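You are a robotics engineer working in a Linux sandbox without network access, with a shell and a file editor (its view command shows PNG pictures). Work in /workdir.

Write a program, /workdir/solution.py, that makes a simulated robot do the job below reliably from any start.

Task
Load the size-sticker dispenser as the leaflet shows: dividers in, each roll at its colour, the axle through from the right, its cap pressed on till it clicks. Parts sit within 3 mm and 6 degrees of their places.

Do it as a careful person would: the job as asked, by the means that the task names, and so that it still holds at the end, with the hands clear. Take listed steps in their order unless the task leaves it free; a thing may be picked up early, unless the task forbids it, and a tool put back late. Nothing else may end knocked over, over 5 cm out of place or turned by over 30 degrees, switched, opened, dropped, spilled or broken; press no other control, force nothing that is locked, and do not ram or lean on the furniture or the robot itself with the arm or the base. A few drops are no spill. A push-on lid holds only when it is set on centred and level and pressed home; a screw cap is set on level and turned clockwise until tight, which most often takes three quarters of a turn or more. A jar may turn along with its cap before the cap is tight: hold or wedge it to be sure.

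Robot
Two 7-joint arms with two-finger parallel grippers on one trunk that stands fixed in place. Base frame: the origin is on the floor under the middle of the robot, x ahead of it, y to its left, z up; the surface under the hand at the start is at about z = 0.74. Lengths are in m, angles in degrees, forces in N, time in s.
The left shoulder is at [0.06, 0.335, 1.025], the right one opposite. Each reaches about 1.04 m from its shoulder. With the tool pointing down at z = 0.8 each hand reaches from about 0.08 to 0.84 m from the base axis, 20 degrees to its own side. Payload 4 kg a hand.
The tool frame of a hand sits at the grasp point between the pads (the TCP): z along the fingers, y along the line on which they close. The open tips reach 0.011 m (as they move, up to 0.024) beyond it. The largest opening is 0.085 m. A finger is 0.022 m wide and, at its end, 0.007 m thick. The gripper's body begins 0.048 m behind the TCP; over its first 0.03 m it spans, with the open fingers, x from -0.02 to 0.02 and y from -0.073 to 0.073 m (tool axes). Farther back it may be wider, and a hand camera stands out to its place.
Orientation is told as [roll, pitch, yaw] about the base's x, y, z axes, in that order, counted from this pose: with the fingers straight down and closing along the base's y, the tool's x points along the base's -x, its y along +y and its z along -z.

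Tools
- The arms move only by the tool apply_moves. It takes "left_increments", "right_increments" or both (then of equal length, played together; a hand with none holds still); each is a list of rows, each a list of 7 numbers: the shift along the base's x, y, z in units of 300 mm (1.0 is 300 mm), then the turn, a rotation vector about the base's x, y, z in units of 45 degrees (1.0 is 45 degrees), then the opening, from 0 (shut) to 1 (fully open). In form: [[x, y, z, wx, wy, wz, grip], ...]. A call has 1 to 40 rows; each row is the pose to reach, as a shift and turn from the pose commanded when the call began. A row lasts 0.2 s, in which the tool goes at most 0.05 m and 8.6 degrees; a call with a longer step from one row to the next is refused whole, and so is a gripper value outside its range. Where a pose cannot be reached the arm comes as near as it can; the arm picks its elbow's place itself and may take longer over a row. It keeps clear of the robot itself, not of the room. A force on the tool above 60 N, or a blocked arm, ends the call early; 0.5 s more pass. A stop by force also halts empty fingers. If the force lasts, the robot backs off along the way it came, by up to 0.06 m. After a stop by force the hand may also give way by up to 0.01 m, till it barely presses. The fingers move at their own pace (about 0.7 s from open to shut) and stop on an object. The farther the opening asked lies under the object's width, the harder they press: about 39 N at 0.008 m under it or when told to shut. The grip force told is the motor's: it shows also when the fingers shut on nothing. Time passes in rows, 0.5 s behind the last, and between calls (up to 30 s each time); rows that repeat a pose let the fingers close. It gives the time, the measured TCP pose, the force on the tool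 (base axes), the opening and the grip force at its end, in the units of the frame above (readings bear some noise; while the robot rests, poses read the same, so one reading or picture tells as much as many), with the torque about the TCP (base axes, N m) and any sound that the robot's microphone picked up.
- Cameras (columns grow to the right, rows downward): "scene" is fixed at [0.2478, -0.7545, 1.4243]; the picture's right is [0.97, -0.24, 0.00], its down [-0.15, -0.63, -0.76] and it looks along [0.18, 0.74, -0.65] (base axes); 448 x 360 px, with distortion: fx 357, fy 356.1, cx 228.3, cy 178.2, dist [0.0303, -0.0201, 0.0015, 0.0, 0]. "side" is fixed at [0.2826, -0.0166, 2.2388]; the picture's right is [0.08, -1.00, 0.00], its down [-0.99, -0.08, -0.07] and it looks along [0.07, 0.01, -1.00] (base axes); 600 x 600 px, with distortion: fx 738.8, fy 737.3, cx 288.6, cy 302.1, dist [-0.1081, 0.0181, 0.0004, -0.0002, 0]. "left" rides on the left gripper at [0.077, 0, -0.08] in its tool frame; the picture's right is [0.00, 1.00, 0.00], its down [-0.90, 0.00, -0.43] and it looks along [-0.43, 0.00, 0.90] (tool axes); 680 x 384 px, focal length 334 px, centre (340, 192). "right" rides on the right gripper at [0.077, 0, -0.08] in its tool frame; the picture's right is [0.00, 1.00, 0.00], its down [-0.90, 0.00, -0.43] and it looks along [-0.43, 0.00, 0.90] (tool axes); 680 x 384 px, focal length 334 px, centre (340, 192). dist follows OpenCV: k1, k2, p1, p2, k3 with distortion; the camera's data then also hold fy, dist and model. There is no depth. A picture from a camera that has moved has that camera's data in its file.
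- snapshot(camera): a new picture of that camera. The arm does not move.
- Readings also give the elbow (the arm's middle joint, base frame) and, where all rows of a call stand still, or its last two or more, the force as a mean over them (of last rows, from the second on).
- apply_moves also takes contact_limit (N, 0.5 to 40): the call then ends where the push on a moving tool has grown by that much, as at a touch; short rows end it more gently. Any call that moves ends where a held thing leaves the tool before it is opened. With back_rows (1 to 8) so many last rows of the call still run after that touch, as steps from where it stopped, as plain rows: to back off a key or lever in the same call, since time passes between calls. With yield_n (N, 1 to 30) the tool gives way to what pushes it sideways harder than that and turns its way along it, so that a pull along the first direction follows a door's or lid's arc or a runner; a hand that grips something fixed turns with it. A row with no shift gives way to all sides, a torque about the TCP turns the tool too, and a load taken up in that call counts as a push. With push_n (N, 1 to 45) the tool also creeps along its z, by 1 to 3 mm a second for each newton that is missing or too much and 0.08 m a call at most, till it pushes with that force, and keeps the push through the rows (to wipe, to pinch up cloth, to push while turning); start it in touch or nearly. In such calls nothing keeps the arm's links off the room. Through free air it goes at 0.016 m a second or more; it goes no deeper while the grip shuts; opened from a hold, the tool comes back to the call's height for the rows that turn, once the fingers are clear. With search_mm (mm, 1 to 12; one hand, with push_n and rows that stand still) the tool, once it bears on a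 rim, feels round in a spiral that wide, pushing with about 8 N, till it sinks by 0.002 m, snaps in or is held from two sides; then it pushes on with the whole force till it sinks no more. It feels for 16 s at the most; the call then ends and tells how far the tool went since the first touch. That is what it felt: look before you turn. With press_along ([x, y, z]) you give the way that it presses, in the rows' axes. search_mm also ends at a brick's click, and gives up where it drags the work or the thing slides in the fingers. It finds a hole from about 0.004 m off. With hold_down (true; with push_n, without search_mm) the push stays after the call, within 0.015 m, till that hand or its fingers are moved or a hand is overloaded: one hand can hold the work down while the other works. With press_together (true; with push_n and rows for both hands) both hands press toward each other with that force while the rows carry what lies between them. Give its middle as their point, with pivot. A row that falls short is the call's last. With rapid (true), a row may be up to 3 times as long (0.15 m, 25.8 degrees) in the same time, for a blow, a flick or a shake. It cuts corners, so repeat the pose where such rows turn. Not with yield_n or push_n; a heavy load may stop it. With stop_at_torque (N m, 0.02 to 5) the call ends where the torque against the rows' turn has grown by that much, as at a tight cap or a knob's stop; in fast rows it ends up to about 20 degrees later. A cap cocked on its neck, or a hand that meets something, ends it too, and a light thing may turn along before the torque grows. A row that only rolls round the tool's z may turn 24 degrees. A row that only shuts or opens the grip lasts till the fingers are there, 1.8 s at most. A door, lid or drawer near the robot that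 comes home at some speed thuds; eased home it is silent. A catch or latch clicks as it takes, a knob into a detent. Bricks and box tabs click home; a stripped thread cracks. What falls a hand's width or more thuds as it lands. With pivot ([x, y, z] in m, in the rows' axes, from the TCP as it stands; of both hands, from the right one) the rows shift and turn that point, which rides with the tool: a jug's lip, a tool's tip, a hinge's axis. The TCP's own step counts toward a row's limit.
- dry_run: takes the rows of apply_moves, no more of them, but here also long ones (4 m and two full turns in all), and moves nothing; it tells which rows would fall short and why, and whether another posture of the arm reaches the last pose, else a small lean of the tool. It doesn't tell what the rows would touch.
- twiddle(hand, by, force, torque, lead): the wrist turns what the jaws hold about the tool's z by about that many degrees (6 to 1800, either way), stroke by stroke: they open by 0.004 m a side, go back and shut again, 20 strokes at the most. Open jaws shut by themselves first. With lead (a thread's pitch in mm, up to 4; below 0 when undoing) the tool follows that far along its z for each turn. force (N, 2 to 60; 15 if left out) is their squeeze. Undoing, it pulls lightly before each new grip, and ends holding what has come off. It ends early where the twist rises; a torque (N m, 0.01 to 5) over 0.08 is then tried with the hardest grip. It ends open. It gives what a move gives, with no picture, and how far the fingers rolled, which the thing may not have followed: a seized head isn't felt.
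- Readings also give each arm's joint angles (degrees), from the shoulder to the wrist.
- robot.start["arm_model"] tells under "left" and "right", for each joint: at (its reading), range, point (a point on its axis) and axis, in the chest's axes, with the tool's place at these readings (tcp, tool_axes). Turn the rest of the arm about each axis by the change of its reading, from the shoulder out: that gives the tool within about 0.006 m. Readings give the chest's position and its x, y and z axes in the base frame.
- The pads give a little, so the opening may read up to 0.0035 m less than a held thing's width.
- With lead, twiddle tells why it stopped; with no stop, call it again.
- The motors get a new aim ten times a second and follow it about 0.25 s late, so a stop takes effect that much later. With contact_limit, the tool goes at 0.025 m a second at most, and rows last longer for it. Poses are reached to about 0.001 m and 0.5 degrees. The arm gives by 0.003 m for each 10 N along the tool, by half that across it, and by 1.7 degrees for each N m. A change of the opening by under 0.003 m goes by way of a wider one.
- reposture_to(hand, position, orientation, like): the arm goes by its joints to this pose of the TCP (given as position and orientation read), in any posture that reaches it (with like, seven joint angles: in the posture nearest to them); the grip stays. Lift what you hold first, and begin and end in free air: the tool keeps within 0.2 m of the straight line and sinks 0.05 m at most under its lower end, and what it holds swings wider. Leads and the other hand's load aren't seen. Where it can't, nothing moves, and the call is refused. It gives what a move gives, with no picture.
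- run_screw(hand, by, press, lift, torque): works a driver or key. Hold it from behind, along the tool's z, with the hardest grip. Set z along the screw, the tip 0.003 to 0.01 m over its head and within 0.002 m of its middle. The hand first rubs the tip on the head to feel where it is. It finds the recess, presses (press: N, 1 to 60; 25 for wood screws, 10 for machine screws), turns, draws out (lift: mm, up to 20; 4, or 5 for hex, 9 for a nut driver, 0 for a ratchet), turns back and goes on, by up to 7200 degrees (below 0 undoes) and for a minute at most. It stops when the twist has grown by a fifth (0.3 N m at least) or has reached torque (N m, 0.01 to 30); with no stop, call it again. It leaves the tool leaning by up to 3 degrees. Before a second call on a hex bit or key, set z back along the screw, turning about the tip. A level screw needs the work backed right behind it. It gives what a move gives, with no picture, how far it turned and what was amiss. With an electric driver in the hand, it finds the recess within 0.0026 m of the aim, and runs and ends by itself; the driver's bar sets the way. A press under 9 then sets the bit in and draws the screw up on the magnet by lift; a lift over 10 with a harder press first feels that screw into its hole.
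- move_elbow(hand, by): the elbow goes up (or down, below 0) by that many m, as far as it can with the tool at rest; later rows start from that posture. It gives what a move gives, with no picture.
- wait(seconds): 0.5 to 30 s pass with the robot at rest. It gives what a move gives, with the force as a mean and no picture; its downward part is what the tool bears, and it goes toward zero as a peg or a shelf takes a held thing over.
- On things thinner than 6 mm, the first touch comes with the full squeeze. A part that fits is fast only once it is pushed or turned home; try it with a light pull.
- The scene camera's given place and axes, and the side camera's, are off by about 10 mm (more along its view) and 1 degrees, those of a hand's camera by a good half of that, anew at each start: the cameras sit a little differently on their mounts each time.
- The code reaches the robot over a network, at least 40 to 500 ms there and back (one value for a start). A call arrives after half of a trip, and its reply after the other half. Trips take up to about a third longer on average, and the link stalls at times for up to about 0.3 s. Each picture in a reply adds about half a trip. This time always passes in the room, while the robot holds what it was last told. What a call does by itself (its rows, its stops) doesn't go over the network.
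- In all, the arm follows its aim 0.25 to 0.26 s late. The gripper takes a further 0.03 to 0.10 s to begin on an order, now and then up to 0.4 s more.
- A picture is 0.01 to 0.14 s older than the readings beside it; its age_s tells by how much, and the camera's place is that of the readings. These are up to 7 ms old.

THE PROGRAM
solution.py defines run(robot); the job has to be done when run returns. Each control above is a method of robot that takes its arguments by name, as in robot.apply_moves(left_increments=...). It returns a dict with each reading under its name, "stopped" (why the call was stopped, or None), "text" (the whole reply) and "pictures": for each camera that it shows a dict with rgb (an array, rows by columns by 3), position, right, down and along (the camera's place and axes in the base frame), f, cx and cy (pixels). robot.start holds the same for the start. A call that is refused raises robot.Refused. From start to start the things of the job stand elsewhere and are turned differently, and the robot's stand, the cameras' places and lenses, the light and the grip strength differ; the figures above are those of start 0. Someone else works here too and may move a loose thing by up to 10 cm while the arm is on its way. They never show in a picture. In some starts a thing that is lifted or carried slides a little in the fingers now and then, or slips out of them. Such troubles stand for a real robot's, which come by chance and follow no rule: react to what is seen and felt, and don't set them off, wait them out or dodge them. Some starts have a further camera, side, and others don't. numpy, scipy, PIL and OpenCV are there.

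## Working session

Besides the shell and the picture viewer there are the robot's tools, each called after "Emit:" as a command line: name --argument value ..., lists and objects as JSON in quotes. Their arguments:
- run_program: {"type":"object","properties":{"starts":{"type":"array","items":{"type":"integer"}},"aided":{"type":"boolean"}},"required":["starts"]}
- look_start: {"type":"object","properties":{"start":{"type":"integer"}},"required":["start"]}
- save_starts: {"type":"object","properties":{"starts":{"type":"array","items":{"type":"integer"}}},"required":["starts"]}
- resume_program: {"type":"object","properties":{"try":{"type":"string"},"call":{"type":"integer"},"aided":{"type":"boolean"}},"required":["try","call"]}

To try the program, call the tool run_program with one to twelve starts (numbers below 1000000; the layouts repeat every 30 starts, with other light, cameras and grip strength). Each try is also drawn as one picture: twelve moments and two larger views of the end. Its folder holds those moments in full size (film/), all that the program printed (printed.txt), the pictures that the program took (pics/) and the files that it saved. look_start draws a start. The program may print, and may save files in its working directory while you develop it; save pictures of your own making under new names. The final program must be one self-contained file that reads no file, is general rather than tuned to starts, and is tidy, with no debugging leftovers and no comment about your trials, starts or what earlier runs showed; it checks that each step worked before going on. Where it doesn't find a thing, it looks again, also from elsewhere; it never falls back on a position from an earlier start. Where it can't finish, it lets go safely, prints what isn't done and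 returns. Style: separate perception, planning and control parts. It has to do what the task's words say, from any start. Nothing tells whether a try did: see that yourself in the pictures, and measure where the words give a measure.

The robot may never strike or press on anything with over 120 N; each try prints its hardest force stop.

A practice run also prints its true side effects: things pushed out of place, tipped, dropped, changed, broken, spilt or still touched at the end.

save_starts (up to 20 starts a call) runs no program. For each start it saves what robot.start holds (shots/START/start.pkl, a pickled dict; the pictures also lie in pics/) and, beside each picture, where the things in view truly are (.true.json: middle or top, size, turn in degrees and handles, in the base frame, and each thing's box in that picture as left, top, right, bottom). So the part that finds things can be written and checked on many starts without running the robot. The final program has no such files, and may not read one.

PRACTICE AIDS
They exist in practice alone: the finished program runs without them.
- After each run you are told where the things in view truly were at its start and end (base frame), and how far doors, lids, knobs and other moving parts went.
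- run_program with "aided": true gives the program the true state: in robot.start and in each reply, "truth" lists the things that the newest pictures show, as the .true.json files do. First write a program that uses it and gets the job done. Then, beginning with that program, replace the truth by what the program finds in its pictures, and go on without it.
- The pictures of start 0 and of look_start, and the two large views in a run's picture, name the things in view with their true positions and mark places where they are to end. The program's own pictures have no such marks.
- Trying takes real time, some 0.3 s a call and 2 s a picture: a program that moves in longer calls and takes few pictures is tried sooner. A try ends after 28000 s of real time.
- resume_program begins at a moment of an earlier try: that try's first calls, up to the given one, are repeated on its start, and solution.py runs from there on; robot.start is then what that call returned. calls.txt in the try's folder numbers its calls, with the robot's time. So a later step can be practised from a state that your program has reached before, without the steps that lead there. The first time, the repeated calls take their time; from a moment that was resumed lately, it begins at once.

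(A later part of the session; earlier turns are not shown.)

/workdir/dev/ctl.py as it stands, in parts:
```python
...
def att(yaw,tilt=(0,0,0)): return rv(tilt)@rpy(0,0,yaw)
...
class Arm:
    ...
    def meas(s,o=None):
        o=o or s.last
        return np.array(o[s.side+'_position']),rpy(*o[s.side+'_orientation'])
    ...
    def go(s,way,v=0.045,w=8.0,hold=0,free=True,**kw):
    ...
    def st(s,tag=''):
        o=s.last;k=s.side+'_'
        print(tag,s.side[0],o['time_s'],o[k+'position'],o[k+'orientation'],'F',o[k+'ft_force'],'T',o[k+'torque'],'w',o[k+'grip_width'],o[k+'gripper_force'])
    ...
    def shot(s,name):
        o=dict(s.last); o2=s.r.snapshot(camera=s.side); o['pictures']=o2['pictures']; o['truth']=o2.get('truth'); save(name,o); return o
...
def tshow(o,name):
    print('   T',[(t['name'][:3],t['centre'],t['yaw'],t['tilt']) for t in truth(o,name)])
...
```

View /workdir/tmp/a.png

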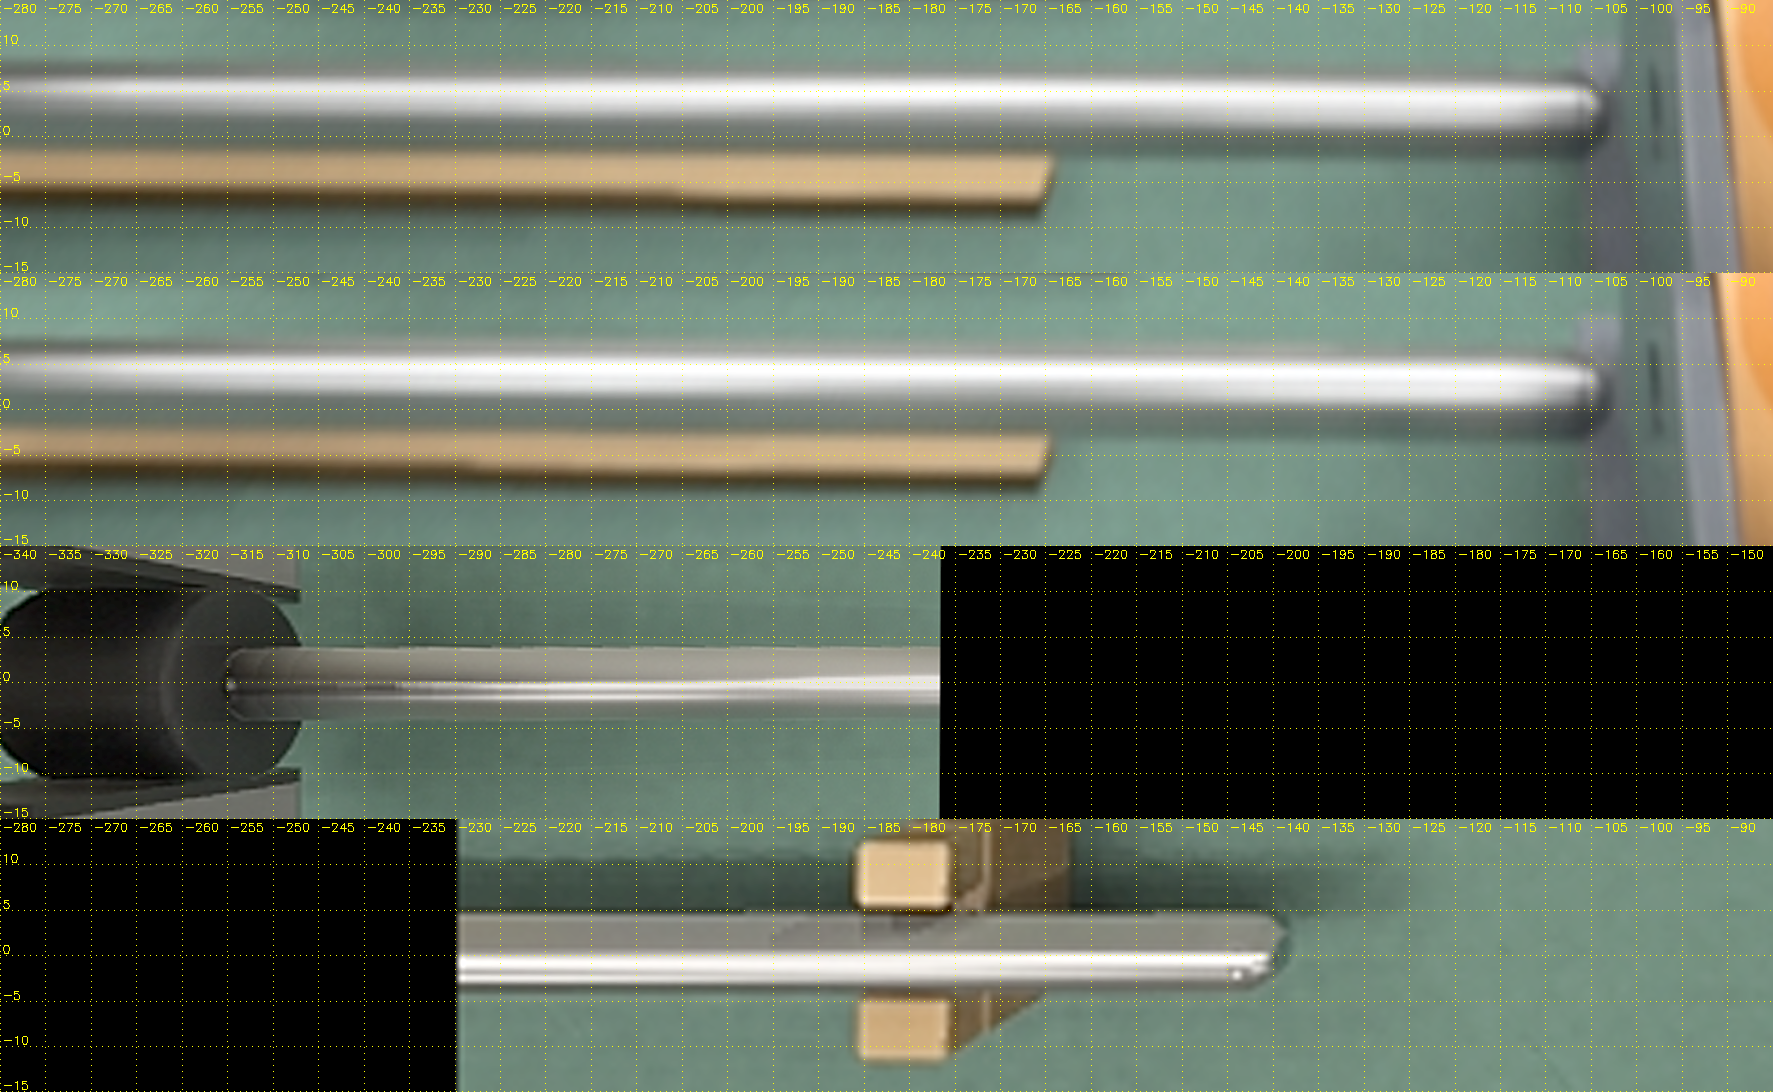

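```bash
cd /workdir && ls . dev runs && cat dev/ctl.py && cat dev/aided2.py && cat dev/ax1.py
```

```text
.:
dev
pics
runs
shots
solution.py
start0
tmp

dev:
aided1.py
aided2.py
ax1.py
base.py
cal1.py
cal2.py
ctl.py
geo.py
noise.py
view.py

runs:
003_start5
004_start5
005_start5
006_start5
007_start5
008_start7
009_start5
010_start5
import numpy as np, pickle, cv2, time
from scipy.spatial.transform import Rotation as Rot
np.set_printoptions(precision=4,suppress=True,linewidth=200)
R0=np.diag([-1.,1.,-1.])
def rpy(r=0,p=0,y=0):
    return Rot.from_euler('xyz',[r,p,y],degrees=True).as_matrix()@R0
def rv(v): return Rot.from_rotvec(np.radians(v)).as_matrix()
def rvec(R): return np.degrees(Rot.from_matrix(R).as_rotvec())
def att(yaw,tilt=(0,0,0)): return rv(tilt)@rpy(0,0,yaw)
def yaw_of(R):
    z=R[:,2]; ax=np.cross([0,0,-1],z); n=np.linalg.norm(ax)
    tilt=ax/n*np.degrees(np.arctan2(n,-z[2])) if n>1e-9 else np.zeros(3)
    y=rv(-tilt)@R[:,1]
    return np.degrees(np.arctan2(-y[0],y[1])),tilt
class Arm:
    def __init__(s,robot,side):
        s.r=robot; s.side=side; s.last=robot.start; s.p,s.R=s.meas(); s.g=min(1,robot.start[side+'_grip_width']/0.085); s.var=1.0
        if s.last[side+'_gripper_force']>5: s.g=0
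        s.log=[]; s.jit=0.5
    def meas(s,o=None):
        o=o or s.last
        return np.array(o[s.side+'_position']),rpy(*o[s.side+'_orientation'])
    def wound(s,R):
        y,t=yaw_of(R); j=s.last[s.side+'_joint angles'][6]
        g=180+(j if s.side=='right' else -j)
        return y+360*np.round((g-y)/360),t
    def rows(s,way,v=0.045,w=8.0):
        rows=[];p,g=s.p,s.g; y,t=s.wound(s.R)
        for wp in way:
            p1=np.array(wp[0],float) if wp[0] is not None else p
            if len(wp)>1 and wp[1] is not None:
                y1,t1=yaw_of(wp[1]); y1%=360
            else: y1,t1=y,t
            g1=wp[2] if len(wp)>2 and wp[2] is not None else g
            vv=wp[3] if len(wp)>3 else v
            dt=np.linalg.norm(t1-t)
            ww=22 if dt<0.5 and np.linalg.norm(t)<0.5 and np.linalg.norm(p1-p)<1e-4 else w
            n=max(1,int(np.ceil(max(np.linalg.norm(p1-p)/vv,(abs(y1-y)+dt)/ww))))
            for i in range(1,n+1):
                f=i/n; rows.append((p+(p1-p)*f,att(y+(y1-y)*f,t+(t1-t)*f),g1))
            p,y,t,g=p1,y1,t1,g1
        return rows
    def enc(s,rows):
        return [list(map(float,[*((p-s.p)/0.3),*(rvec(R@s.R.T)/45),g])) for p,R,g in rows]
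    def go(s,way,v=0.045,w=8.0,hold=0,free=True,**kw):
        rows=s.rows(way,v,w); rows+= [rows[-1]]*hold
        while rows:
            n=40
            for i,r in enumerate(rows[:40]):
                if np.linalg.norm(rvec(r[1]@s.R.T))>165: n=i;break
            ch,rows=rows[:n],rows[n:]
            p0=s.p
            o=s.r.apply_moves(**{s.side+'_increments':s.enc(ch)},**kw)
            s.last=o; s.p,s.R,s.g=ch[-1]
            pm,Rm=s.meas()
            ex=[l for l in o['text'].split('\n') if not l.startswith(('left','right','chest','time','stopped in row'))]
            if ex: print('   EXTRA',ex)
            e=s.err()
            if o['stopped'] or 'push_n' in kw or 'yield_n' in kw:
                print('   STOP',(o['stopped'] or '')[:18],(o['stopped'] or '')[30:70] if 'as was asked' not in (o['stopped'] or '') else '')
                d=s.p-p0
                if 'contact_limit' in kw and np.linalg.norm(d)>1e-4:
                    import re
                    m=re.search(r'row (\d+)',o['stopped']); i=min(int(m.group(1)),len(ch))-1
                    a=ch[i-1][0] if i else p0; d=ch[i][0]-a; d=d/max(np.linalg.norm(d),1e-9)
                    s.p=a+d*((pm-a)@d); s.R=ch[i][1]; s.g=ch[i][2]; s.var+=0.1
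                else: s.p=pm; s.R=Rm; s.var=1
                break
            if np.linalg.norm(e[0])>5 or np.linalg.norm(e[1])>1.5: print('   SHORT',e); s.p,s.R=pm,Rm; s.var=1
            else:
                s.log.append((o['time_s'],np.linalg.norm(s.p-p0),*e[0]))
                pts=np.array([p0]+[c[0] for c in ch]); st=np.linalg.norm(np.diff(pts,axis=0),axis=1)*1000
                for x in st:
                    if x>0.1: s.jit=0.55*s.jit+0.45*min(1.2,0.04+0.04*x)
                if free and st.sum()>2:
                    s.var+=0.0005*st.sum()
                    k=s.var/(s.var+s.jit+0.03); s.p=s.p+k*(pm-s.p); s.var*=1-k
                if free: s.R=Rm
        return o
    def err(s):
        p,R=s.meas()
        return np.round((p-s.p)*1000,1),np.round(rvec(R@s.R.T),2)
    def st(s,tag=''):
        o=s.last;k=s.side+'_'
        print(tag,s.side[0],o['time_s'],o[k+'position'],o[k+'orientation'],'F',o[k+'ft_force'],'T',o[k+'torque'],'w',o[k+'grip_width'],o[k+'gripper_force'])
    def wait(s,t=0.5):
        s.last=s.r.wait(seconds=t); return s.last
    def shot(s,name):
        o=dict(s.last); o2=s.r.snapshot(camera=s.side); o['pictures']=o2['pictures']; o['truth']=o2.get('truth'); save(name,o); return o
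CAM_T=np.array([0.077,0,-0.08])
def look_pose(target,R,dist):
    along=R@np.array([-0.43,0,0.903])
    return np.array(target)-dist*along-R@CAM_T
def save(name,o):
    pickle.dump(o,open(name+'.pkl','wb'))
def truth(o,name):
    return [t for t in o['truth'] if name in t['name']]
def tshow(o,name):
    print('   T',[(t['name'][:3],t['centre'],t['yaw'],t['tilt']) for t in truth(o,name)])
def tnear(o,name,p):
    t=min(truth(o,name),key=lambda t:np.linalg.norm(np.array(t['centre'])-p)); return np.array(t['centre']),t['yaw'],t['tilt']
def run(robot):
    R=Arm(robot,'right'); L=Arm(robot,'left')
    park={'left':[0.33,0.47,1.05],'right':[0.33,-0.55,1.05]}
    Y180=att(180)
    T0=robot.start['truth']
    B=np.array([t for t in T0 if 'orange' in t['name']][0]['centre'])-[0.1,0.2,0.028]
    D=B+[0.05,0,0]
    L.go([(park['left'],Y180)]); R.go([(None,Y180)])
    cur=[R]
    def reach(a,p): return np.hypot(p[0]-0.06,p[1]-(0.335 if a is L else -0.335))
    def use(ps):
        a=min((R,L),key=lambda a:max(reach(a,p) for p in ps)-(0.05 if a is cur[0] else 0))
        if a is not cur[0]:
            cur[0].go([(cur[0].p*[1,1,0]+[0,0,0.98],),(park[cur[0].side],)]); cur[0]=a
        return a
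    def seat(a,goal,Y,entry,tol):
        U=np.array([0,0,1.])
        for t,dy in enumerate([0,0,0.0006,-0.0006,0.0012,-0.0012]):
            g=goal+[0,dy,0]
            a.go([(g+U*(entry+0.006),Y),(g+U*(entry+0.002),Y,None,0.0007)]); print('  hover',(a.meas()[0]-goal)*1000,a.var)
            a.go([(g+U*(entry-0.003),Y,None,0.0008),(g+U*-0.002,None,None,0.005)],contact_limit=3,free=False)
            e=a.meas()[0]-goal; print('  height',e*1000); a.st('down')
            if e[2]<tol: return True
        return False
    for k in range(5):
        src=B+[-0.06,0.2+0.04*k,0]; dst=D+[0,-0.064+0.032*k,0.008]
        a=use([src,dst])
        a.go([(src+[0,0,0.17],Y180,0.25),(src+[0,0,0.084],),(src+[0,0,0.078],None,None,0.002)]); a.go([(None,None,0)],free=False); a.st('grip'); off=a.meas()[0]-src; off[1]=0
        a.go([(src+[0,0,0.175],),(dst+off+[0,0,0.089],),(dst+off+[0,0,0.03],)])
        if not seat(a,dst+off,Y180,0.021,0.003): return
        a.go([(None,None,0.2),(dst+[0,0,0.17],)],v=0.04); print(tnear(a.last,'divider',dst+[0,0,0.047]))
    for k,col in enumerate(['red','yellow','green','blue','purple','orange']):
        src=np.array([t for t in T0 if col+' sticker' in t['name']][0]['centre']); dst=D+[0,0.08-0.032*k,0.038]
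        a=use([src,dst]); Y=att(270 if a is R else 90)
        a.go([(a.p*[1,1,0]+[0,0,0.93],),(src+[0,0,0.1],Y,0.9),(src+[0,0,0.017],),(src+[0,0,0.011],None,None,0.002)])
        a.go([(None,None,0.0)],free=False); a.st('grip '+col); off=a.meas()[0]-src; off[0]=0
        a.go([(src+[0,0,0.125],),(dst+off+[0,0,0.105],),(dst+off+[0,0,0.085],)]); tshow(a.last,col+' st')
        if not seat(a,dst+off,Y,0.076,0.004): return
        a.go([(None,None,0.76),(dst+[0,0,0.13],)],v=0.04); tshow(a.last,col+' st')
    tshow(a.last,'divider')
    use([[0.06,-0.5]])
    R.go([(D+[0,0,0.2],Y180)]); R.shot('loaded')
def run(robot):
    R=Arm(robot,'right'); L=Arm(robot,'left')
    B=np.array([0.44,-0.16,0.749]); D=B+[0.05,0,0]; LB=B+[-0.005,0,0.008]
    Y=att(270)
    src=B+[-0.061,-0.255-0.105,0.018]
    R.go([(src+[0,0,0.15],Y,0.6)])
    for i,(yaw,tilt,d) in enumerate([(90,(0,0,0),0.24),(180,(0,-25,0),0.22),(270,(0,0,0),0.24)]):
        Rm=att(yaw,tilt); L.go([(look_pose(LB,Rm,d),Rm)]); L.shot('cl%d'%i); L.st()
    H=D+[0,-0.098,0.038]
    Rm=att(0,(0,-15,0)); L.go([(look_pose(LB,Rm,0.22),Rm)]); L.shot('cl3'); L.st()
    R.go([(src+[0,-0.002,0.017],),(src+[0,-0.002,0.011],None,None,0.0015)]); R.shot('x1'); R.go([(None,None,0.0)],free=False); R.st('grip axle'); off=R.meas()[0]-src; off[0]=0; R.shot('x1b')
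    R.go([(src+off+[0,0,0.03],)],v=0.015); R.st('lifted'); R.shot('x2'); tshow(R.last,'axle')
    off=off+[0,-0.22,0]
    R.go([(H+off+[0,-0.02,0.04],),(H+off+[0,-0.012,0],),(H+off+[0,-0.005,0],Y,None,0.001)],v=0.03); R.shot('x3'); tshow(R.last,'axle'); R.st(); print(off)
    Rm=att(0,(0,-25,0)); L.go([(look_pose(H+[0,-0.02,0.0],Rm,0.19),Rm)]); L.shot('x4'); L.st()
    R.wait(10); L.shot('x5')
```

```bash
cd /workdir && cat dev/geo.py dev/cal1.py dev/cal2.py dev/view.py; cat shots/5/pics/*scene.true.json | head -150
```

```text
import sys; sys.path.insert(0,'/workdir/dev')
from base import *
from scipy.optimize import least_squares
from scipy.ndimage import map_coordinates
np.set_printoptions(precision=4,suppress=True,linewidth=200)
class V:
    def __init__(s,pic,cal=np.zeros(6)):
        s.rgb=pic['rgb']; s.p0=np.array(pic['position']); M=np.array([pic['right'],pic['down'],pic['along']]).T
        u,_,vt=np.linalg.svd(M); s.R0=u@vt; s.f=pic['f']; s.c=np.array([pic['cx'],pic['cy']])-0.5; s.cal=cal
    def pose(s,cal=None):
        cal=s.cal if cal is None else cal
        return s.p0+s.R0@cal[:3], s.R0@Rot.from_rotvec(cal[3:6]).as_matrix()
    def proj(s,X,cal=None):
        cal=s.cal if cal is None else cal
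        p,R=s.pose(cal); Y=(np.asarray(X)-p)@R
        f=s.f*(1+(cal[6] if len(cal)>6 else 0))
        return s.c+f*Y[...,:2]/Y[...,2:]
    def ray(s,uv):
        p,R=s.pose(); uv=np.asarray(uv,float); f=s.f*(1+(s.cal[6] if len(s.cal)>6 else 0))
        d=np.concatenate([(uv-s.c)/f,np.ones(uv.shape[:-1]+(1,))],-1)@R.T
        return p,d
    def hit(s,uv,ax,val):
        p,d=s.ray(uv); return p+d*((val-p[ax])/d[...,ax])[...,None]
    def ortho(s,o,a,b,ra,rb,res=0.0002,grid=0.01,gamma=0.7):
        A=np.arange(ra[0],ra[1],res*np.sign(ra[1]-ra[0])); B=np.arange(rb[0],rb[1],res*np.sign(rb[1]-rb[0]))
        X=np.array(o)+A[None,:,None]*np.array(a)+B[:,None,None]*np.array(b)
        uv=s.proj(X).astype(np.float32)
        im=cv2.remap(s.rgb,uv[...,0],uv[...,1],cv2.INTER_CUBIC)[...,::-1]
        im=(255*(im/255.)**gamma).astype(np.uint8).copy()
        if grid:
            for g in np.arange(-1,1,grid):
                if min(ra)<g<max(ra):
                    i=np.argmin(abs(A-g)); im[::6,i]=(0,255,255); cv2.putText(im,'%d'%round(g*1000),(i+2,12),0,0.4,(0,255,255),1)
                if min(rb)<g<max(rb):
                    i=np.argmin(abs(B-g)); im[i,::6]=(0,255,255); cv2.putText(im,'%d'%round(g*1000),(2,i-2),0,0.4,(0,255,255),1)
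        return im
def load(f,cal=np.zeros(6),cam=None):
    o=pickle.load(open(f,'rb')); c,p=list(o['pictures'].items())[0]
    if cam: p=o['pictures'][cam]
    v=V(p,cal); v.o=o; return v
def profile(img,uv,n,r,step=0.5):
    t=np.arange(-r,r+1e-6,step)
    P=(uv[:,None,:]+t[None,:,None]*n[:,None,:]).astype(np.float32)
    return t,cv2.remap(img,P[...,0],P[...,1],cv2.INTER_LINEAR,borderMode=cv2.BORDER_REPLICATE)
def find_edges(v,X,T,r,minstep=6):
    """X points, T tangents -> measured uv, normals, ok"""
    img=cv2.GaussianBlur(v.rgb.astype(np.float32),(0,0),0.6)
    uv=v.proj(X); t2=v.proj(X+1e-4*T)-uv; t2/=np.linalg.norm(t2,axis=1)[:,None]; n=np.c_[t2[:,1],-t2[:,0]]
    pr=0
    for k in (-1,0,1):
        t,p=profile(img,uv+k*t2,n,r+1); pr=pr+p/3
    g=np.linalg.norm(pr[:,2:]-pr[:,:-2],axis=2); t=t[1:-1]
    i=np.argmax(g*np.exp(-0.5*(t/r)**2),1); ok=(i>0)&(i<len(t)-1); i=np.clip(i,1,len(t)-2); a=np.arange(len(i))
    y0,y1,y2=g[a,i-1],g[a,i],g[a,i+1]; off=t[i]+0.5*np.clip(0.5*(y0-y2)/np.minimum(y0-2*y1+y2,-1e-6),-1,1)
    h,w=img.shape[:2]
    ok&=(y1>minstep)&(uv[:,0]>4)&(uv[:,0]<w-5)&(uv[:,1]>4)&(uv[:,1]<h-5)
    return uv+off[:,None]*n,n,ok
import json,glob
def loadpng(f,cal=np.zeros(6)):
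    p=json.load(open(f[:-4]+'.json')); p['rgb']=np.ascontiguousarray(cv2.imread(f)[...,::-1]); return V(p,cal)
from geo import *
def model(q):
    x,y,z,yaw,pitch,w,h=q
    X=[];T=[]
    for k in range(6):
        c=(k-2.5)*pitch
        for s in np.linspace(-0.4,0.4,6):
            for e in(-1,1):
                X.append([e*h/2,c+s*w,0]);T.append([0,1,0])
                X.append([s*h,c+e*w/2,0]);T.append([1,0,0])
    Rz=rv([0,0,yaw])
    return np.array(X)@Rz.T+[x,y,z],np.array(T,float)@Rz.T
if __name__=='__main__':
  vs=[load('/workdir/runs/003_start5/s%02d.pkl'%i) for i in (3,4,5,6,7,9)]
  q=np.array([0.44,-0.16,0.755,0,0.0315,0.0278,0.02]);cal=np.zeros(7)
  offs=[(-.001,0),(-.002,0),(0,0),(-.0035,0.0065),(-.0035,0.0065),(-.0035,0.0055)]
  for it in range(6):
    obs=[]
    for v,o in zip(vs,offs):
        v.cal=cal
        X,T=model(q)
        if it==0: X=X+[*o,0]
        obs.append(find_edges(v,X,T,2.5))
    def res(z):
        X,_=model(z[:7]); r=[]
        for v,(m,n,ok) in zip(vs,obs): r.append(((v.proj(X,z[7:])-m)*n).sum(1)[ok])
        return np.concatenate(r+[z[7:10]/0.005*0.3,z[10:13]/0.01*0.3,z[13:]/0.01*0.3])
    s=least_squares(res,np.r_[q,cal],loss='soft_l1',f_scale=0.3,x_scale='jac'); q,cal=s.x[:7],s.x[7:]
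    print(q*[1e3,1e3,1e3,1,1e3,1e3,1e3],cal*[1e3,1e3,1e3,57.3,57.3,57.3,100],np.median(abs(s.fun)),len(s.fun))
  X,_=model(q)
  for v,(m,n,ok) in zip(vs,obs): r=((v.proj(X,cal)-m)*n).sum(1)[ok]; print(ok.sum(),np.median(abs(r)))
  np.save('/workdir/tmp/cal5r.npy',cal)
from geo import *
from cal1 import model
def calib(vs,q0=(0.435,-0.16,0.7567,0),cal=None):
    q=np.array(q0); cal=np.zeros(6); G=[0.032,0.028,0.02]
    obs=[]
    for v in vs:
        v.cal=cal; X,T=model([*q,*G]); best=None
        img=cv2.GaussianBlur(v.rgb.astype(np.float32),(0,0),1)
        sat=img.max(2)-img.min(2)
        C=np.array([[q[0]+a,q[1]+(k-2.5)*0.032+b,q[2]] for k in range(6) for a in(-.008,.008) for b in(-.012,0,.012)])
        C2=np.array([[q[0]+a,q[1]+(k-2.5)*0.032+b,q[2]] for k in range(6) for a,b in((-.0115,0),(.0115,0),(0,.016),(0,-.016))])
        for dx in np.arange(-.014,.014,.001):
            for dy in np.arange(-.014,.014,.001):
                u=v.proj(C+[dx,dy,0]);u2=v.proj(C2+[dx,dy,0])
                s=map_coordinates(sat,u.T[::-1],order=1).mean()-map_coordinates(sat,u2.T[::-1],order=1).mean()
                if best is None or s>best[0]: best=(s,dx,dy)
        obs.append(find_edges(v,X+[best[1],best[2],0],T,2.5))
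    for it in range(4):
        def res(z):
            X,_=model([*z[:4],*G]); r=[]
            for v,(m,n,ok) in zip(vs,obs): r.append(((v.proj(X,z[4:])-m)*n).sum(1)[ok])
            return np.concatenate(r+[z[4:7]/0.005*0.3,z[7:10]/0.01*0.3])
        s=least_squares(res,np.r_[q,cal],loss='soft_l1',f_scale=0.3,x_scale='jac'); q,cal=s.x[:4],s.x[4:]
        obs=[]
        for v in vs: v.cal=cal; obs.append(find_edges(v,*model([*q,*G]),2.0))
    print(q*[1e3,1e3,1e3,1],cal*[1e3,1e3,1e3,57.3,57.3,57.3],np.median(abs(s.fun)),len(s.fun))
    return cal
if __name__=='__main__':
    vs=[load('/workdir/runs/010_start5/cl%d.pkl'%i) for i in range(4)]
    calib(vs[:3]); calib(vs[1:]); cal=calib(vs); np.save('../tmp/cal5l.npy',cal)
    ims=[load('/workdir/runs/010_start5/%s.pkl'%n,cal).ortho([0.49,-0.16,0.787],[0,1,0],[0,0,1],(-0.28,-0.085),(0.015,-0.015),res=0.00011,grid=0.005) for n in('x4','x5')]
    cr=np.load('../tmp/cal5r.npy')
    ims+=[load('/workdir/runs/010_start5/%s.pkl'%n,cr).ortho([0.49,-0.16,0.787],[0,1,0],[1,0,0],(-0.34,-0.145),(0.015,-0.015),res=0.00011,grid=0.005) for n in('x3',)]
    ims+=[load('/workdir/runs/003_start5/s04.pkl',cr).ortho([0.379,-0.16,0.767],[0,1,0],[1,0,0],(-0.28,-0.085),(0.015,-0.015),res=0.00011,grid=0.005)]
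    w=min(i.shape[1] for i in ims)
    cv2.imwrite('../tmp/a.png',np.vstack([i[:,:w] for i in ims]))
import pickle,cv2,numpy as np,sys
def img(f):
    if f.endswith('.png'): return cv2.imread(f)
    o=pickle.load(open(f,'rb')); p=list(o['pictures'].values())[0]; return np.ascontiguousarray(p['rgb'][...,::-1])
def mont(fs,out,cols=2,sc=1.0,rot=False,gamma=1.0):
    ims=[]
    for f in fs:
        im=img(f) if isinstance(f,str) else f
        if rot: im=np.ascontiguousarray(im[::-1,::-1])
        if gamma!=1: im=(255*(im/255.)**gamma).astype(np.uint8)
        if sc!=1: im=cv2.resize(im,None,fx=sc,fy=sc,interpolation=cv2.INTER_CUBIC)
        if isinstance(f,str): cv2.putText(im,f.split('/')[-1],(5,20),0,0.6,(0,255,255),1)
        ims.append(im)
    while len(ims)%cols: ims.append(ims[0]*0)
    cv2.imwrite(out,np.vstack([np.hstack(ims[i:i+cols]) for i in range(0,len(ims),cols)]))
{"time_s": 0.0, "things": [{"name": "red sticker roll", "centre": [0.54, 0.11, 0.777], "size": [0.056, 0.056, 0.025], "yaw": 0.0, "tilt": 90, "foot_top_z": [0.749, 0.805], "box": [189, 116, 210, 135]}, {"name": "yellow sticker roll", "centre": [0.54, -0.5, 0.777], "size": [0.056, 0.056, 0.025], "yaw": 0.0, "tilt": 90, "foot_top_z": [0.749, 0.805], "box": [310, 259, 340, 287]}, {"name": "green sticker roll", "centre": [0.54, -0.36, 0.777], "size": [0.056, 0.056, 0.025], "yaw": 0.0, "tilt": 90, "foot_top_z": [0.749, 0.805], "box": [273, 215, 299, 240]}, {"name": "blue sticker roll", "centre": [0.54, 0.18, 0.777], "size": [0.056, 0.056, 0.025], "yaw": 0.0, "tilt": 90, "foot_top_z": [0.749, 0.805], "box": [181, 106, 200, 125]}, {"name": "purple sticker roll", "centre": [0.54, -0.43, 0.777], "size": [0.056, 0.056, 0.025], "yaw": 0.0, "tilt": 90, "foot_top_z": [0.749, 0.805], "box": [291, 236, 318, 263]},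 {"name": "orange sticker roll", "centre": [0.54, 0.04, 0.777], "size": [0.056, 0.056, 0.025], "yaw": 0.0, "tilt": 90, "foot_top_z": [0.749, 0.805], "box": [199, 127, 219, 148]}, {"name": "divider", "centre": [0.38, 0.2, 0.788], "size": [0.004, 0.076, 0.078], "yaw": -90.0, "tilt": 0, "foot_top_z": [0.749, 0.827], "box": [129, 110, 153, 136]}, {"name": "divider", "centre": [0.38, 0.16, 0.788], "size": [0.004, 0.076, 0.078], "yaw": -90.0, "tilt": 0, "foot_top_z": [0.749, 0.827], "box": [133, 117, 157, 143]}, {"name": "divider", "centre": [0.38, 0.12, 0.788], "size": [0.004, 0.076, 0.078], "yaw": -90.0, "tilt": 0, "foot_top_z": [0.749, 0.827], "box": [137, 123, 162, 150]}, {"name": "divider", "centre": [0.38, 0.08, 0.788], "size": [0.004, 0.076, 0.078], "yaw": -90.0, "tilt": 0, "foot_top_z": [0.749, 0.827], "box": [142, 131, 167, 157]}, {"name": "divider", "centre": [0.38, 0.04, 0.788], "size": [0.004, 0.076, 0.078], "yaw": -90.0, "tilt": 0, "foot_top_z": [0.749, 0.827], "box": [146, 138, 173, 165]}, {"name": "axle", "centre": [0.379, -0.415, 0.767], "size": [0.022, 0.022, 0.23], "yaw": -180.0, "tilt": 90, "foot_top_z": [0.753, 0.78], "box": [212, 238, 272, 326]}, {"name": "end cap", "centre": [0.341, -0.1, 0.76], "size": [0.022, 0.022, 0.02], "yaw": 0.0, "tilt": 90, "foot_top_z": [0.748, 0.772], "box": [161, 187, 172, 198]}, {"name": "sticker dispenser", "centre": [0.481, -0.16, 0.779], "size": [0.208, 0.118, 0.06], "yaw": -90.0, "tilt": 0, "foot_top_z": [0.749, 0.809], "box": [188, 152, 263, 226]}, {"name": "sticker kit board", "centre": [0.44, -0.16, 0.755], "size": [0.84, 0.34, 0.031], "yaw": -90.0, "tilt": 0, "foot_top_z": [0.74, 0.771], "box": [103, 105, 374, 361]}, {"name": "dispenser leaflet", "centre": [0.76, -0.086, 0.873], "size": [0.42, 0.193, 0.265], "yaw": -86.0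, "tilt": 0, "foot_top_z": [0.74, 1.005], "box": [229, 36, 382, 202]}]}
```

View /workdir/start0/pics/000_scene.png

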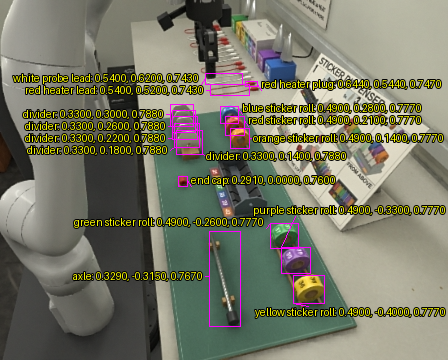

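```bash
cd /workdir && cat runs/010_start5/calls.txt | tail -30 | cut -c1-200; cat runs/010_start5/printed.txt; ls runs/010_start5 runs/010_start5/pics
```

```text
67 191.3 s apply_moves
68 193.2 s apply_moves
69 196.3 s apply_moves
70 198.4 s apply_moves
71 203.6 s apply_moves
72 205.4 s apply_moves
73 208.6 s apply_moves
74 208.8 s snapshot
75 212.1 s apply_moves
76 217.1 s apply_moves
77 217.3 s snapshot
78 221.2 s apply_moves
79 221.4 s snapshot
80 225.3 s apply_moves
81 225.5 s snapshot
82 230.6 s apply_moves
83 234.3 s apply_moves
84 234.5 s snapshot
85 236.9 s apply_moves
86 237.1 s snapshot
87 238.6 s apply_moves
88 238.9 s snapshot
89 240.3 s apply_moves
90 240.5 s snapshot
91 244.2 s apply_moves
92 244.4 s snapshot
93 245.8 s apply_moves
94 246.1 s snapshot
95 256.9 s wait
96 257.2 s snapshot
 l 217.1 [0.4319, -0.1846, 0.893] [0.0, 0.0, 89.9] F [0.2, -0.7, 0.8] T [-0.02, -0.03, 0.02] w 0.0647 0.0
 l 221.2 [0.4027, -0.1594, 0.8726] [0.0, 25.0, -179.9] F [0.3, 0.2, -0.5] T [0.01, 0.0, -0.02] w 0.0647 0.1
 l 225.3 [0.434, -0.1347, 0.8939] [0.0, 0.2, -89.9] F [-0.1, 0.3, 0.4] T [-0.03, 0.0, 0.0] w 0.0647 0.0
 l 234.3 [0.3882, -0.1597, 0.8662] [0.1, -14.9, -0.1] F [0.4, -0.8, 0.3] T [0.05, 0.0, 0.05] w 0.0647 0.1
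grip axle r 238.6 [0.3793, -0.5214, 0.7779] [-0.1, -0.2, -90.0] F [0.8, -0.7, -0.1] T [0.0, -0.05, 0.01] w 0.0216 27.8
lifted r 240.3 [0.3796, -0.5209, 0.8091] [-0.1, -0.3, -90.0] F [-0.4, 0.9, -1.0] T [-0.06, -0.05, -0.02] w 0.0216 27.2
   T [('axl', [0.38, -0.414, 0.798], 180.0, 90)]
   T [('axl', [0.49, -0.378, 0.788], -179.0, 90)]
 r 244.2 [0.4898, -0.4849, 0.7983] [0.2, 0.0, -90.0] F [-0.3, -0.1, -1.9] T [-0.08, 0.02, 0.0] w 0.0216 27.3
[ 0.     -0.2214  0.0109]
 l 245.8 [0.4492, -0.2763, 0.8692] [0.4, -25.1, 0.1] F [-0.2, -0.3, 1.0] T [0.02, 0.0, 0.02] w 0.0647 0.2
runs/010_start5:
calls.txt
cl0.pkl
cl1.pkl
cl2.pkl
cl3.pkl
film
film.png
pics
printed.txt
solution.py
x1.pkl
x1b.pkl
x2.pkl
x3.pkl
x4.pkl
x5.pkl

runs/010_start5/pics:
102_right.json
102_right.png
106_left.json
106_left.png
108_left.json
108_left.png
110_left.json
110_left.png
114_left.json
114_left.png
116_right.json
116_right.png
118_right.json
118_right.png
120_right.json
120_right.png
123_right.json
123_right.png
125_left.json
125_left.png
127_left.json
127_left.png
```

```bash
cd /workdir && cat > dev/ax2.py <<'E'
def run(robot):
    R=Arm(robot,'right'); L=Arm(robot,'left')
    B=np.array([0.44,-0.16,0.749]); D=B+[0.05,0,0]
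    Y=att(270); H=D+[0,-0.098,0.038]; off=np.array([0,-0.2214,0.0109])
    for dx,dz in [(0,0),(0,1.5),(0,3),(0,4.5),(0,-1.5),(0,-3),(1.5,0.5),(3,0.5),(-1.5,0.5),(-3,0.5)]:
        P=H+off+[dx/1000,0,dz/1000]
        R.go([(P+[0,-0.006,0],Y,None,0.002),(P+[0,-0.003,0],Y,None,0.0008)]); m=R.meas()[0]
        R.go([(P+[0,0.008,0],Y,None,0.001)],contact_limit=4,free=False)
        print('PECK',dx,dz,(m-H-off)*1000,(R.meas()[0]-H-off)*1000); R.st(); tshow(R.last,'dispenser'); tshow(R.last,'axle')
        R.go([(P+[0,-0.005,0],Y,None,0.003)])
    L.shot('y0')
    P=H+off+[0,0,0.0005]
    R.go([(P+[0,-0.006,0],Y,None,0.002),(P+[0,-0.003,0],Y,None,0.0008)])
    for y in np.arange(0.02,0.2,0.03).tolist()+[0.215]:
        o=R.go([(P+[0,y,0],Y,None,0.004)],contact_limit=4,free=False)
        print('IN',y,(R.meas()[0]-H-off)*1000); R.st()
        if o['stopped']: break
    L.shot('y1'); tshow(R.last,'dispenser'); tshow(R.last,'axle'); tshow(R.last,'divider')
E
cat dev/ctl.py dev/ax2.py > solution.py
```

```text
(no output)
```

Emit:
resume_program --try "010_start5" --call 96 --aided true

```text
start 5: the program ran to its end; ended at 320 s after 34 calls; force stops 0; side effects: st axle is still touched; picture: runs/011_start5/film.png
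truly, at the start (base frame, m): red sticker roll middle [0.54, 0.11, 0.777], turned 0.0 degrees; yellow sticker roll middle [0.54, -0.5, 0.777], turned 0.0 degrees; green sticker roll middle [0.54, -0.36, 0.777], turned 0.0 degrees; blue sticker roll middle [0.54, 0.18, 0.777], turned 0.0 degrees; purple sticker roll middle [0.54, -0.43, 0.777], turned 0.0 degrees; orange sticker roll middle [0.54, 0.04, 0.777], turned 0.0 degrees; divider middle [0.38, 0.2, 0.788], turned -90.0 degrees; divider middle [0.38, 0.16, 0.788], turned -90.0 degrees; divider middle [0.38, 0.12, 0.788], turned -90.0 degrees; divider middle [0.38, 0.08, 0.788], turned -90.0 degrees; divider middle [0.38, 0.04, 0.788], turned -90.0 degrees; axle middle [0.379, -0.415, 0.767], turned -180.0 degrees; end cap middle [0.341, -0.1, 0.76], turned 0.0 degrees; sticker dispenser middle [0.481, -0.16, 0.779], turned -90.0 degrees; sticker kit board middle [0.44, -0.16, 0.755], turned -90.0 degrees; dispenser leaflet middle [0.76, -0.086, 0.873], turned -86.0 degrees
truly, at the end (base frame, m): red sticker roll middle [0.49, -0.08, 0.788], turned 0.0 degrees; yellow sticker roll middle [0.49, -0.111, 0.788], turned 180.0 degrees; green sticker roll middle [0.49, -0.144, 0.788], turned 0.0 degrees; blue sticker roll middle [0.49, -0.175, 0.788], turned 0.0 degrees; purple sticker roll middle [0.49, -0.207, 0.788], turned 2.0 degrees; orange sticker roll middle [0.49, -0.241, 0.788], turned -1.0 degrees; divider middle [0.49, -0.096, 0.796], turned -90.0 degrees; divider middle [0.49, -0.128, 0.796], turned -90.0 degrees; divider middle [0.491, -0.159, 0.796], turned -90.0 degrees; divider middle [0.49, -0.192, 0.796], turned -90.0 degrees; divider middle [0.49, -0.224, 0.796], turned -90.0 degrees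; axle middle [0.49, -0.373, 0.785], turned 174.0 degrees; end cap middle [0.341, -0.1, 0.76], turned 0.0 degrees; sticker dispenser middle [0.481, -0.16, 0.779], turned -90.0 degrees; sticker kit board middle [0.44, -0.16, 0.755], turned -90.0 degrees; dispenser leaflet middle [0.76, -0.086, 0.873], turned -86.0 degrees
[0.491, -0.364, 0.79], 176.0, 91)]
   STOP stopped in row 7 ( 
PECK 0 -1.5 [ 0.1 -3.6 -1.8] [-0.1 -0.4 -1.2]
 r 288.2 [0.4899, -0.4798, 0.7967] [0.0, 0.1, -90.1] F [-0.6, -0.9, -1.1] T [-0.01, 0.01, -0.03] w 0.0219 28.1
   T [('sti', [0.481, -0.16, 0.779], -90.0, 0), ('dis', [0.76, -0.086, 0.873], -86.0, 0)]
   T [('axl', [0.49, -0.373, 0.784], 176.0, 91)]
   STOP stopped in row 7 ( 
PECK 0 -3 [ 0.  -4.7 -1.8] [-0.2 -0.5 -2.5]
 r 293.3 [0.4898, -0.4799, 0.7954] [0.0, -0.2, -90.0] F [0.3, -0.3, 0.0] T [0.03, 0.0, 0.0] w 0.0219 27.6
   T [('sti', [0.481, -0.16, 0.779], -90.0, 0), ('dis', [0.76, -0.086, 0.873], -86.0, 0)]
   T [('axl', [0.49, -0.373, 0.782], 175.0, 91)]
   STOP stopped in row 8 ( 
PECK 1.5 0.5 [ 1.5 -2.5  0.4] [ 0.6 -0.5  1.1]
 r 299.0 [0.4906, -0.4799, 0.799] [0.0, -0.3, -90.2] F [-0.2, -0.3, -0.7] T [-0.04, 0.0, -0.02] w 0.0219 28.0
   T [('sti', [0.481, -0.16, 0.779], -90.0, 0), ('dis', [0.76, -0.086, 0.873], -86.0, 0)]
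   T [('axl', [0.491, -0.373, 0.785], 173.0, 92)]
   STOP stopped in row 7 ( 
PECK 3 0.5 [ 2.9 -2.9  0.1] [ 3.4 -0.6  0.4]
 r 304.3 [0.4934, -0.48, 0.7983] [-0.2, 0.2, -90.2] F [-0.1, -0.3, -1.0] T [-0.06, -0.02, -0.02] w 0.0219 27.7
   T [('sti', [0.481, -0.16, 0.779], -90.0, 0), ('dis', [0.76, -0.086, 0.873], -86.0, 0)]
   T [('axl', [0.494, -0.373, 0.785], 175.0, 91)]
   STOP stopped in row 6 ( 
PECK -1.5 0.5 [-1.  -2.4  0.2] [-1.2 -0.3  0.2]
 r 309.6 [0.4888, -0.4797, 0.7981] [0.2, -0.2, -89.7] F [0.5, -0.4, -0.7] T [-0.05, 0.02, -0.04] w 0.0219 27.7
   T [('sti', [0.481, -0.16, 0.779], -90.0, 0), ('dis', [0.76, -0.086, 0.873], -86.0, 0)]
   T [('axl', [0.488, -0.373, 0.784], 174.0, 92)]
   STOP stopped in row 7 ( 
PECK -3 0.5 [-2.4 -3.4  0.7] [-3.6 -0.4  0.6]
 r 314.6 [0.4864, -0.4798, 0.7985] [-0.2, -0.2, -90.2] F [-0.3, -0.6, -2.1] T [-0.09, -0.02, -0.03] w 0.0219 27.8
   T [('sti', [0.481, -0.16, 0.779], -90.0, 0), ('dis', [0.76, -0.086, 0.873], -86.0, 0)]
   T [('axl', [0.487, -0.373, 0.784], 173.0, 92)]
   STOP stopped in row 3 ( 
IN 0.02 [-0.2 -0.4  0.5]
 r 319.5 [0.4898, -0.4798, 0.7984] [0.0, 0.0, -90.2] F [0.8, -0.6, -1.0] T [-0.02, -0.03, -0.01] w 0.0219 27.7
   T [('sti', [0.481, -0.16, 0.779], -90.0, 0), ('dis', [0.76, -0.086, 0.873], -86.0, 0)]
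   T [('axl', [0.49, -0.373, 0.785], 174.0, 91)]
   T [('div', [0.49, -0.096, 0.796], -90.0, 0), ('div', [0.49, -0.128, 0.796], -90.0, 0), ('div', [0.491, -0.159, 0.796], -90.0, 0), ('div', [0.49, -0.192, 0.796], -90.0, 0), ('div', [0.49, -0.224, 0.796], -90.0, 0)]
```

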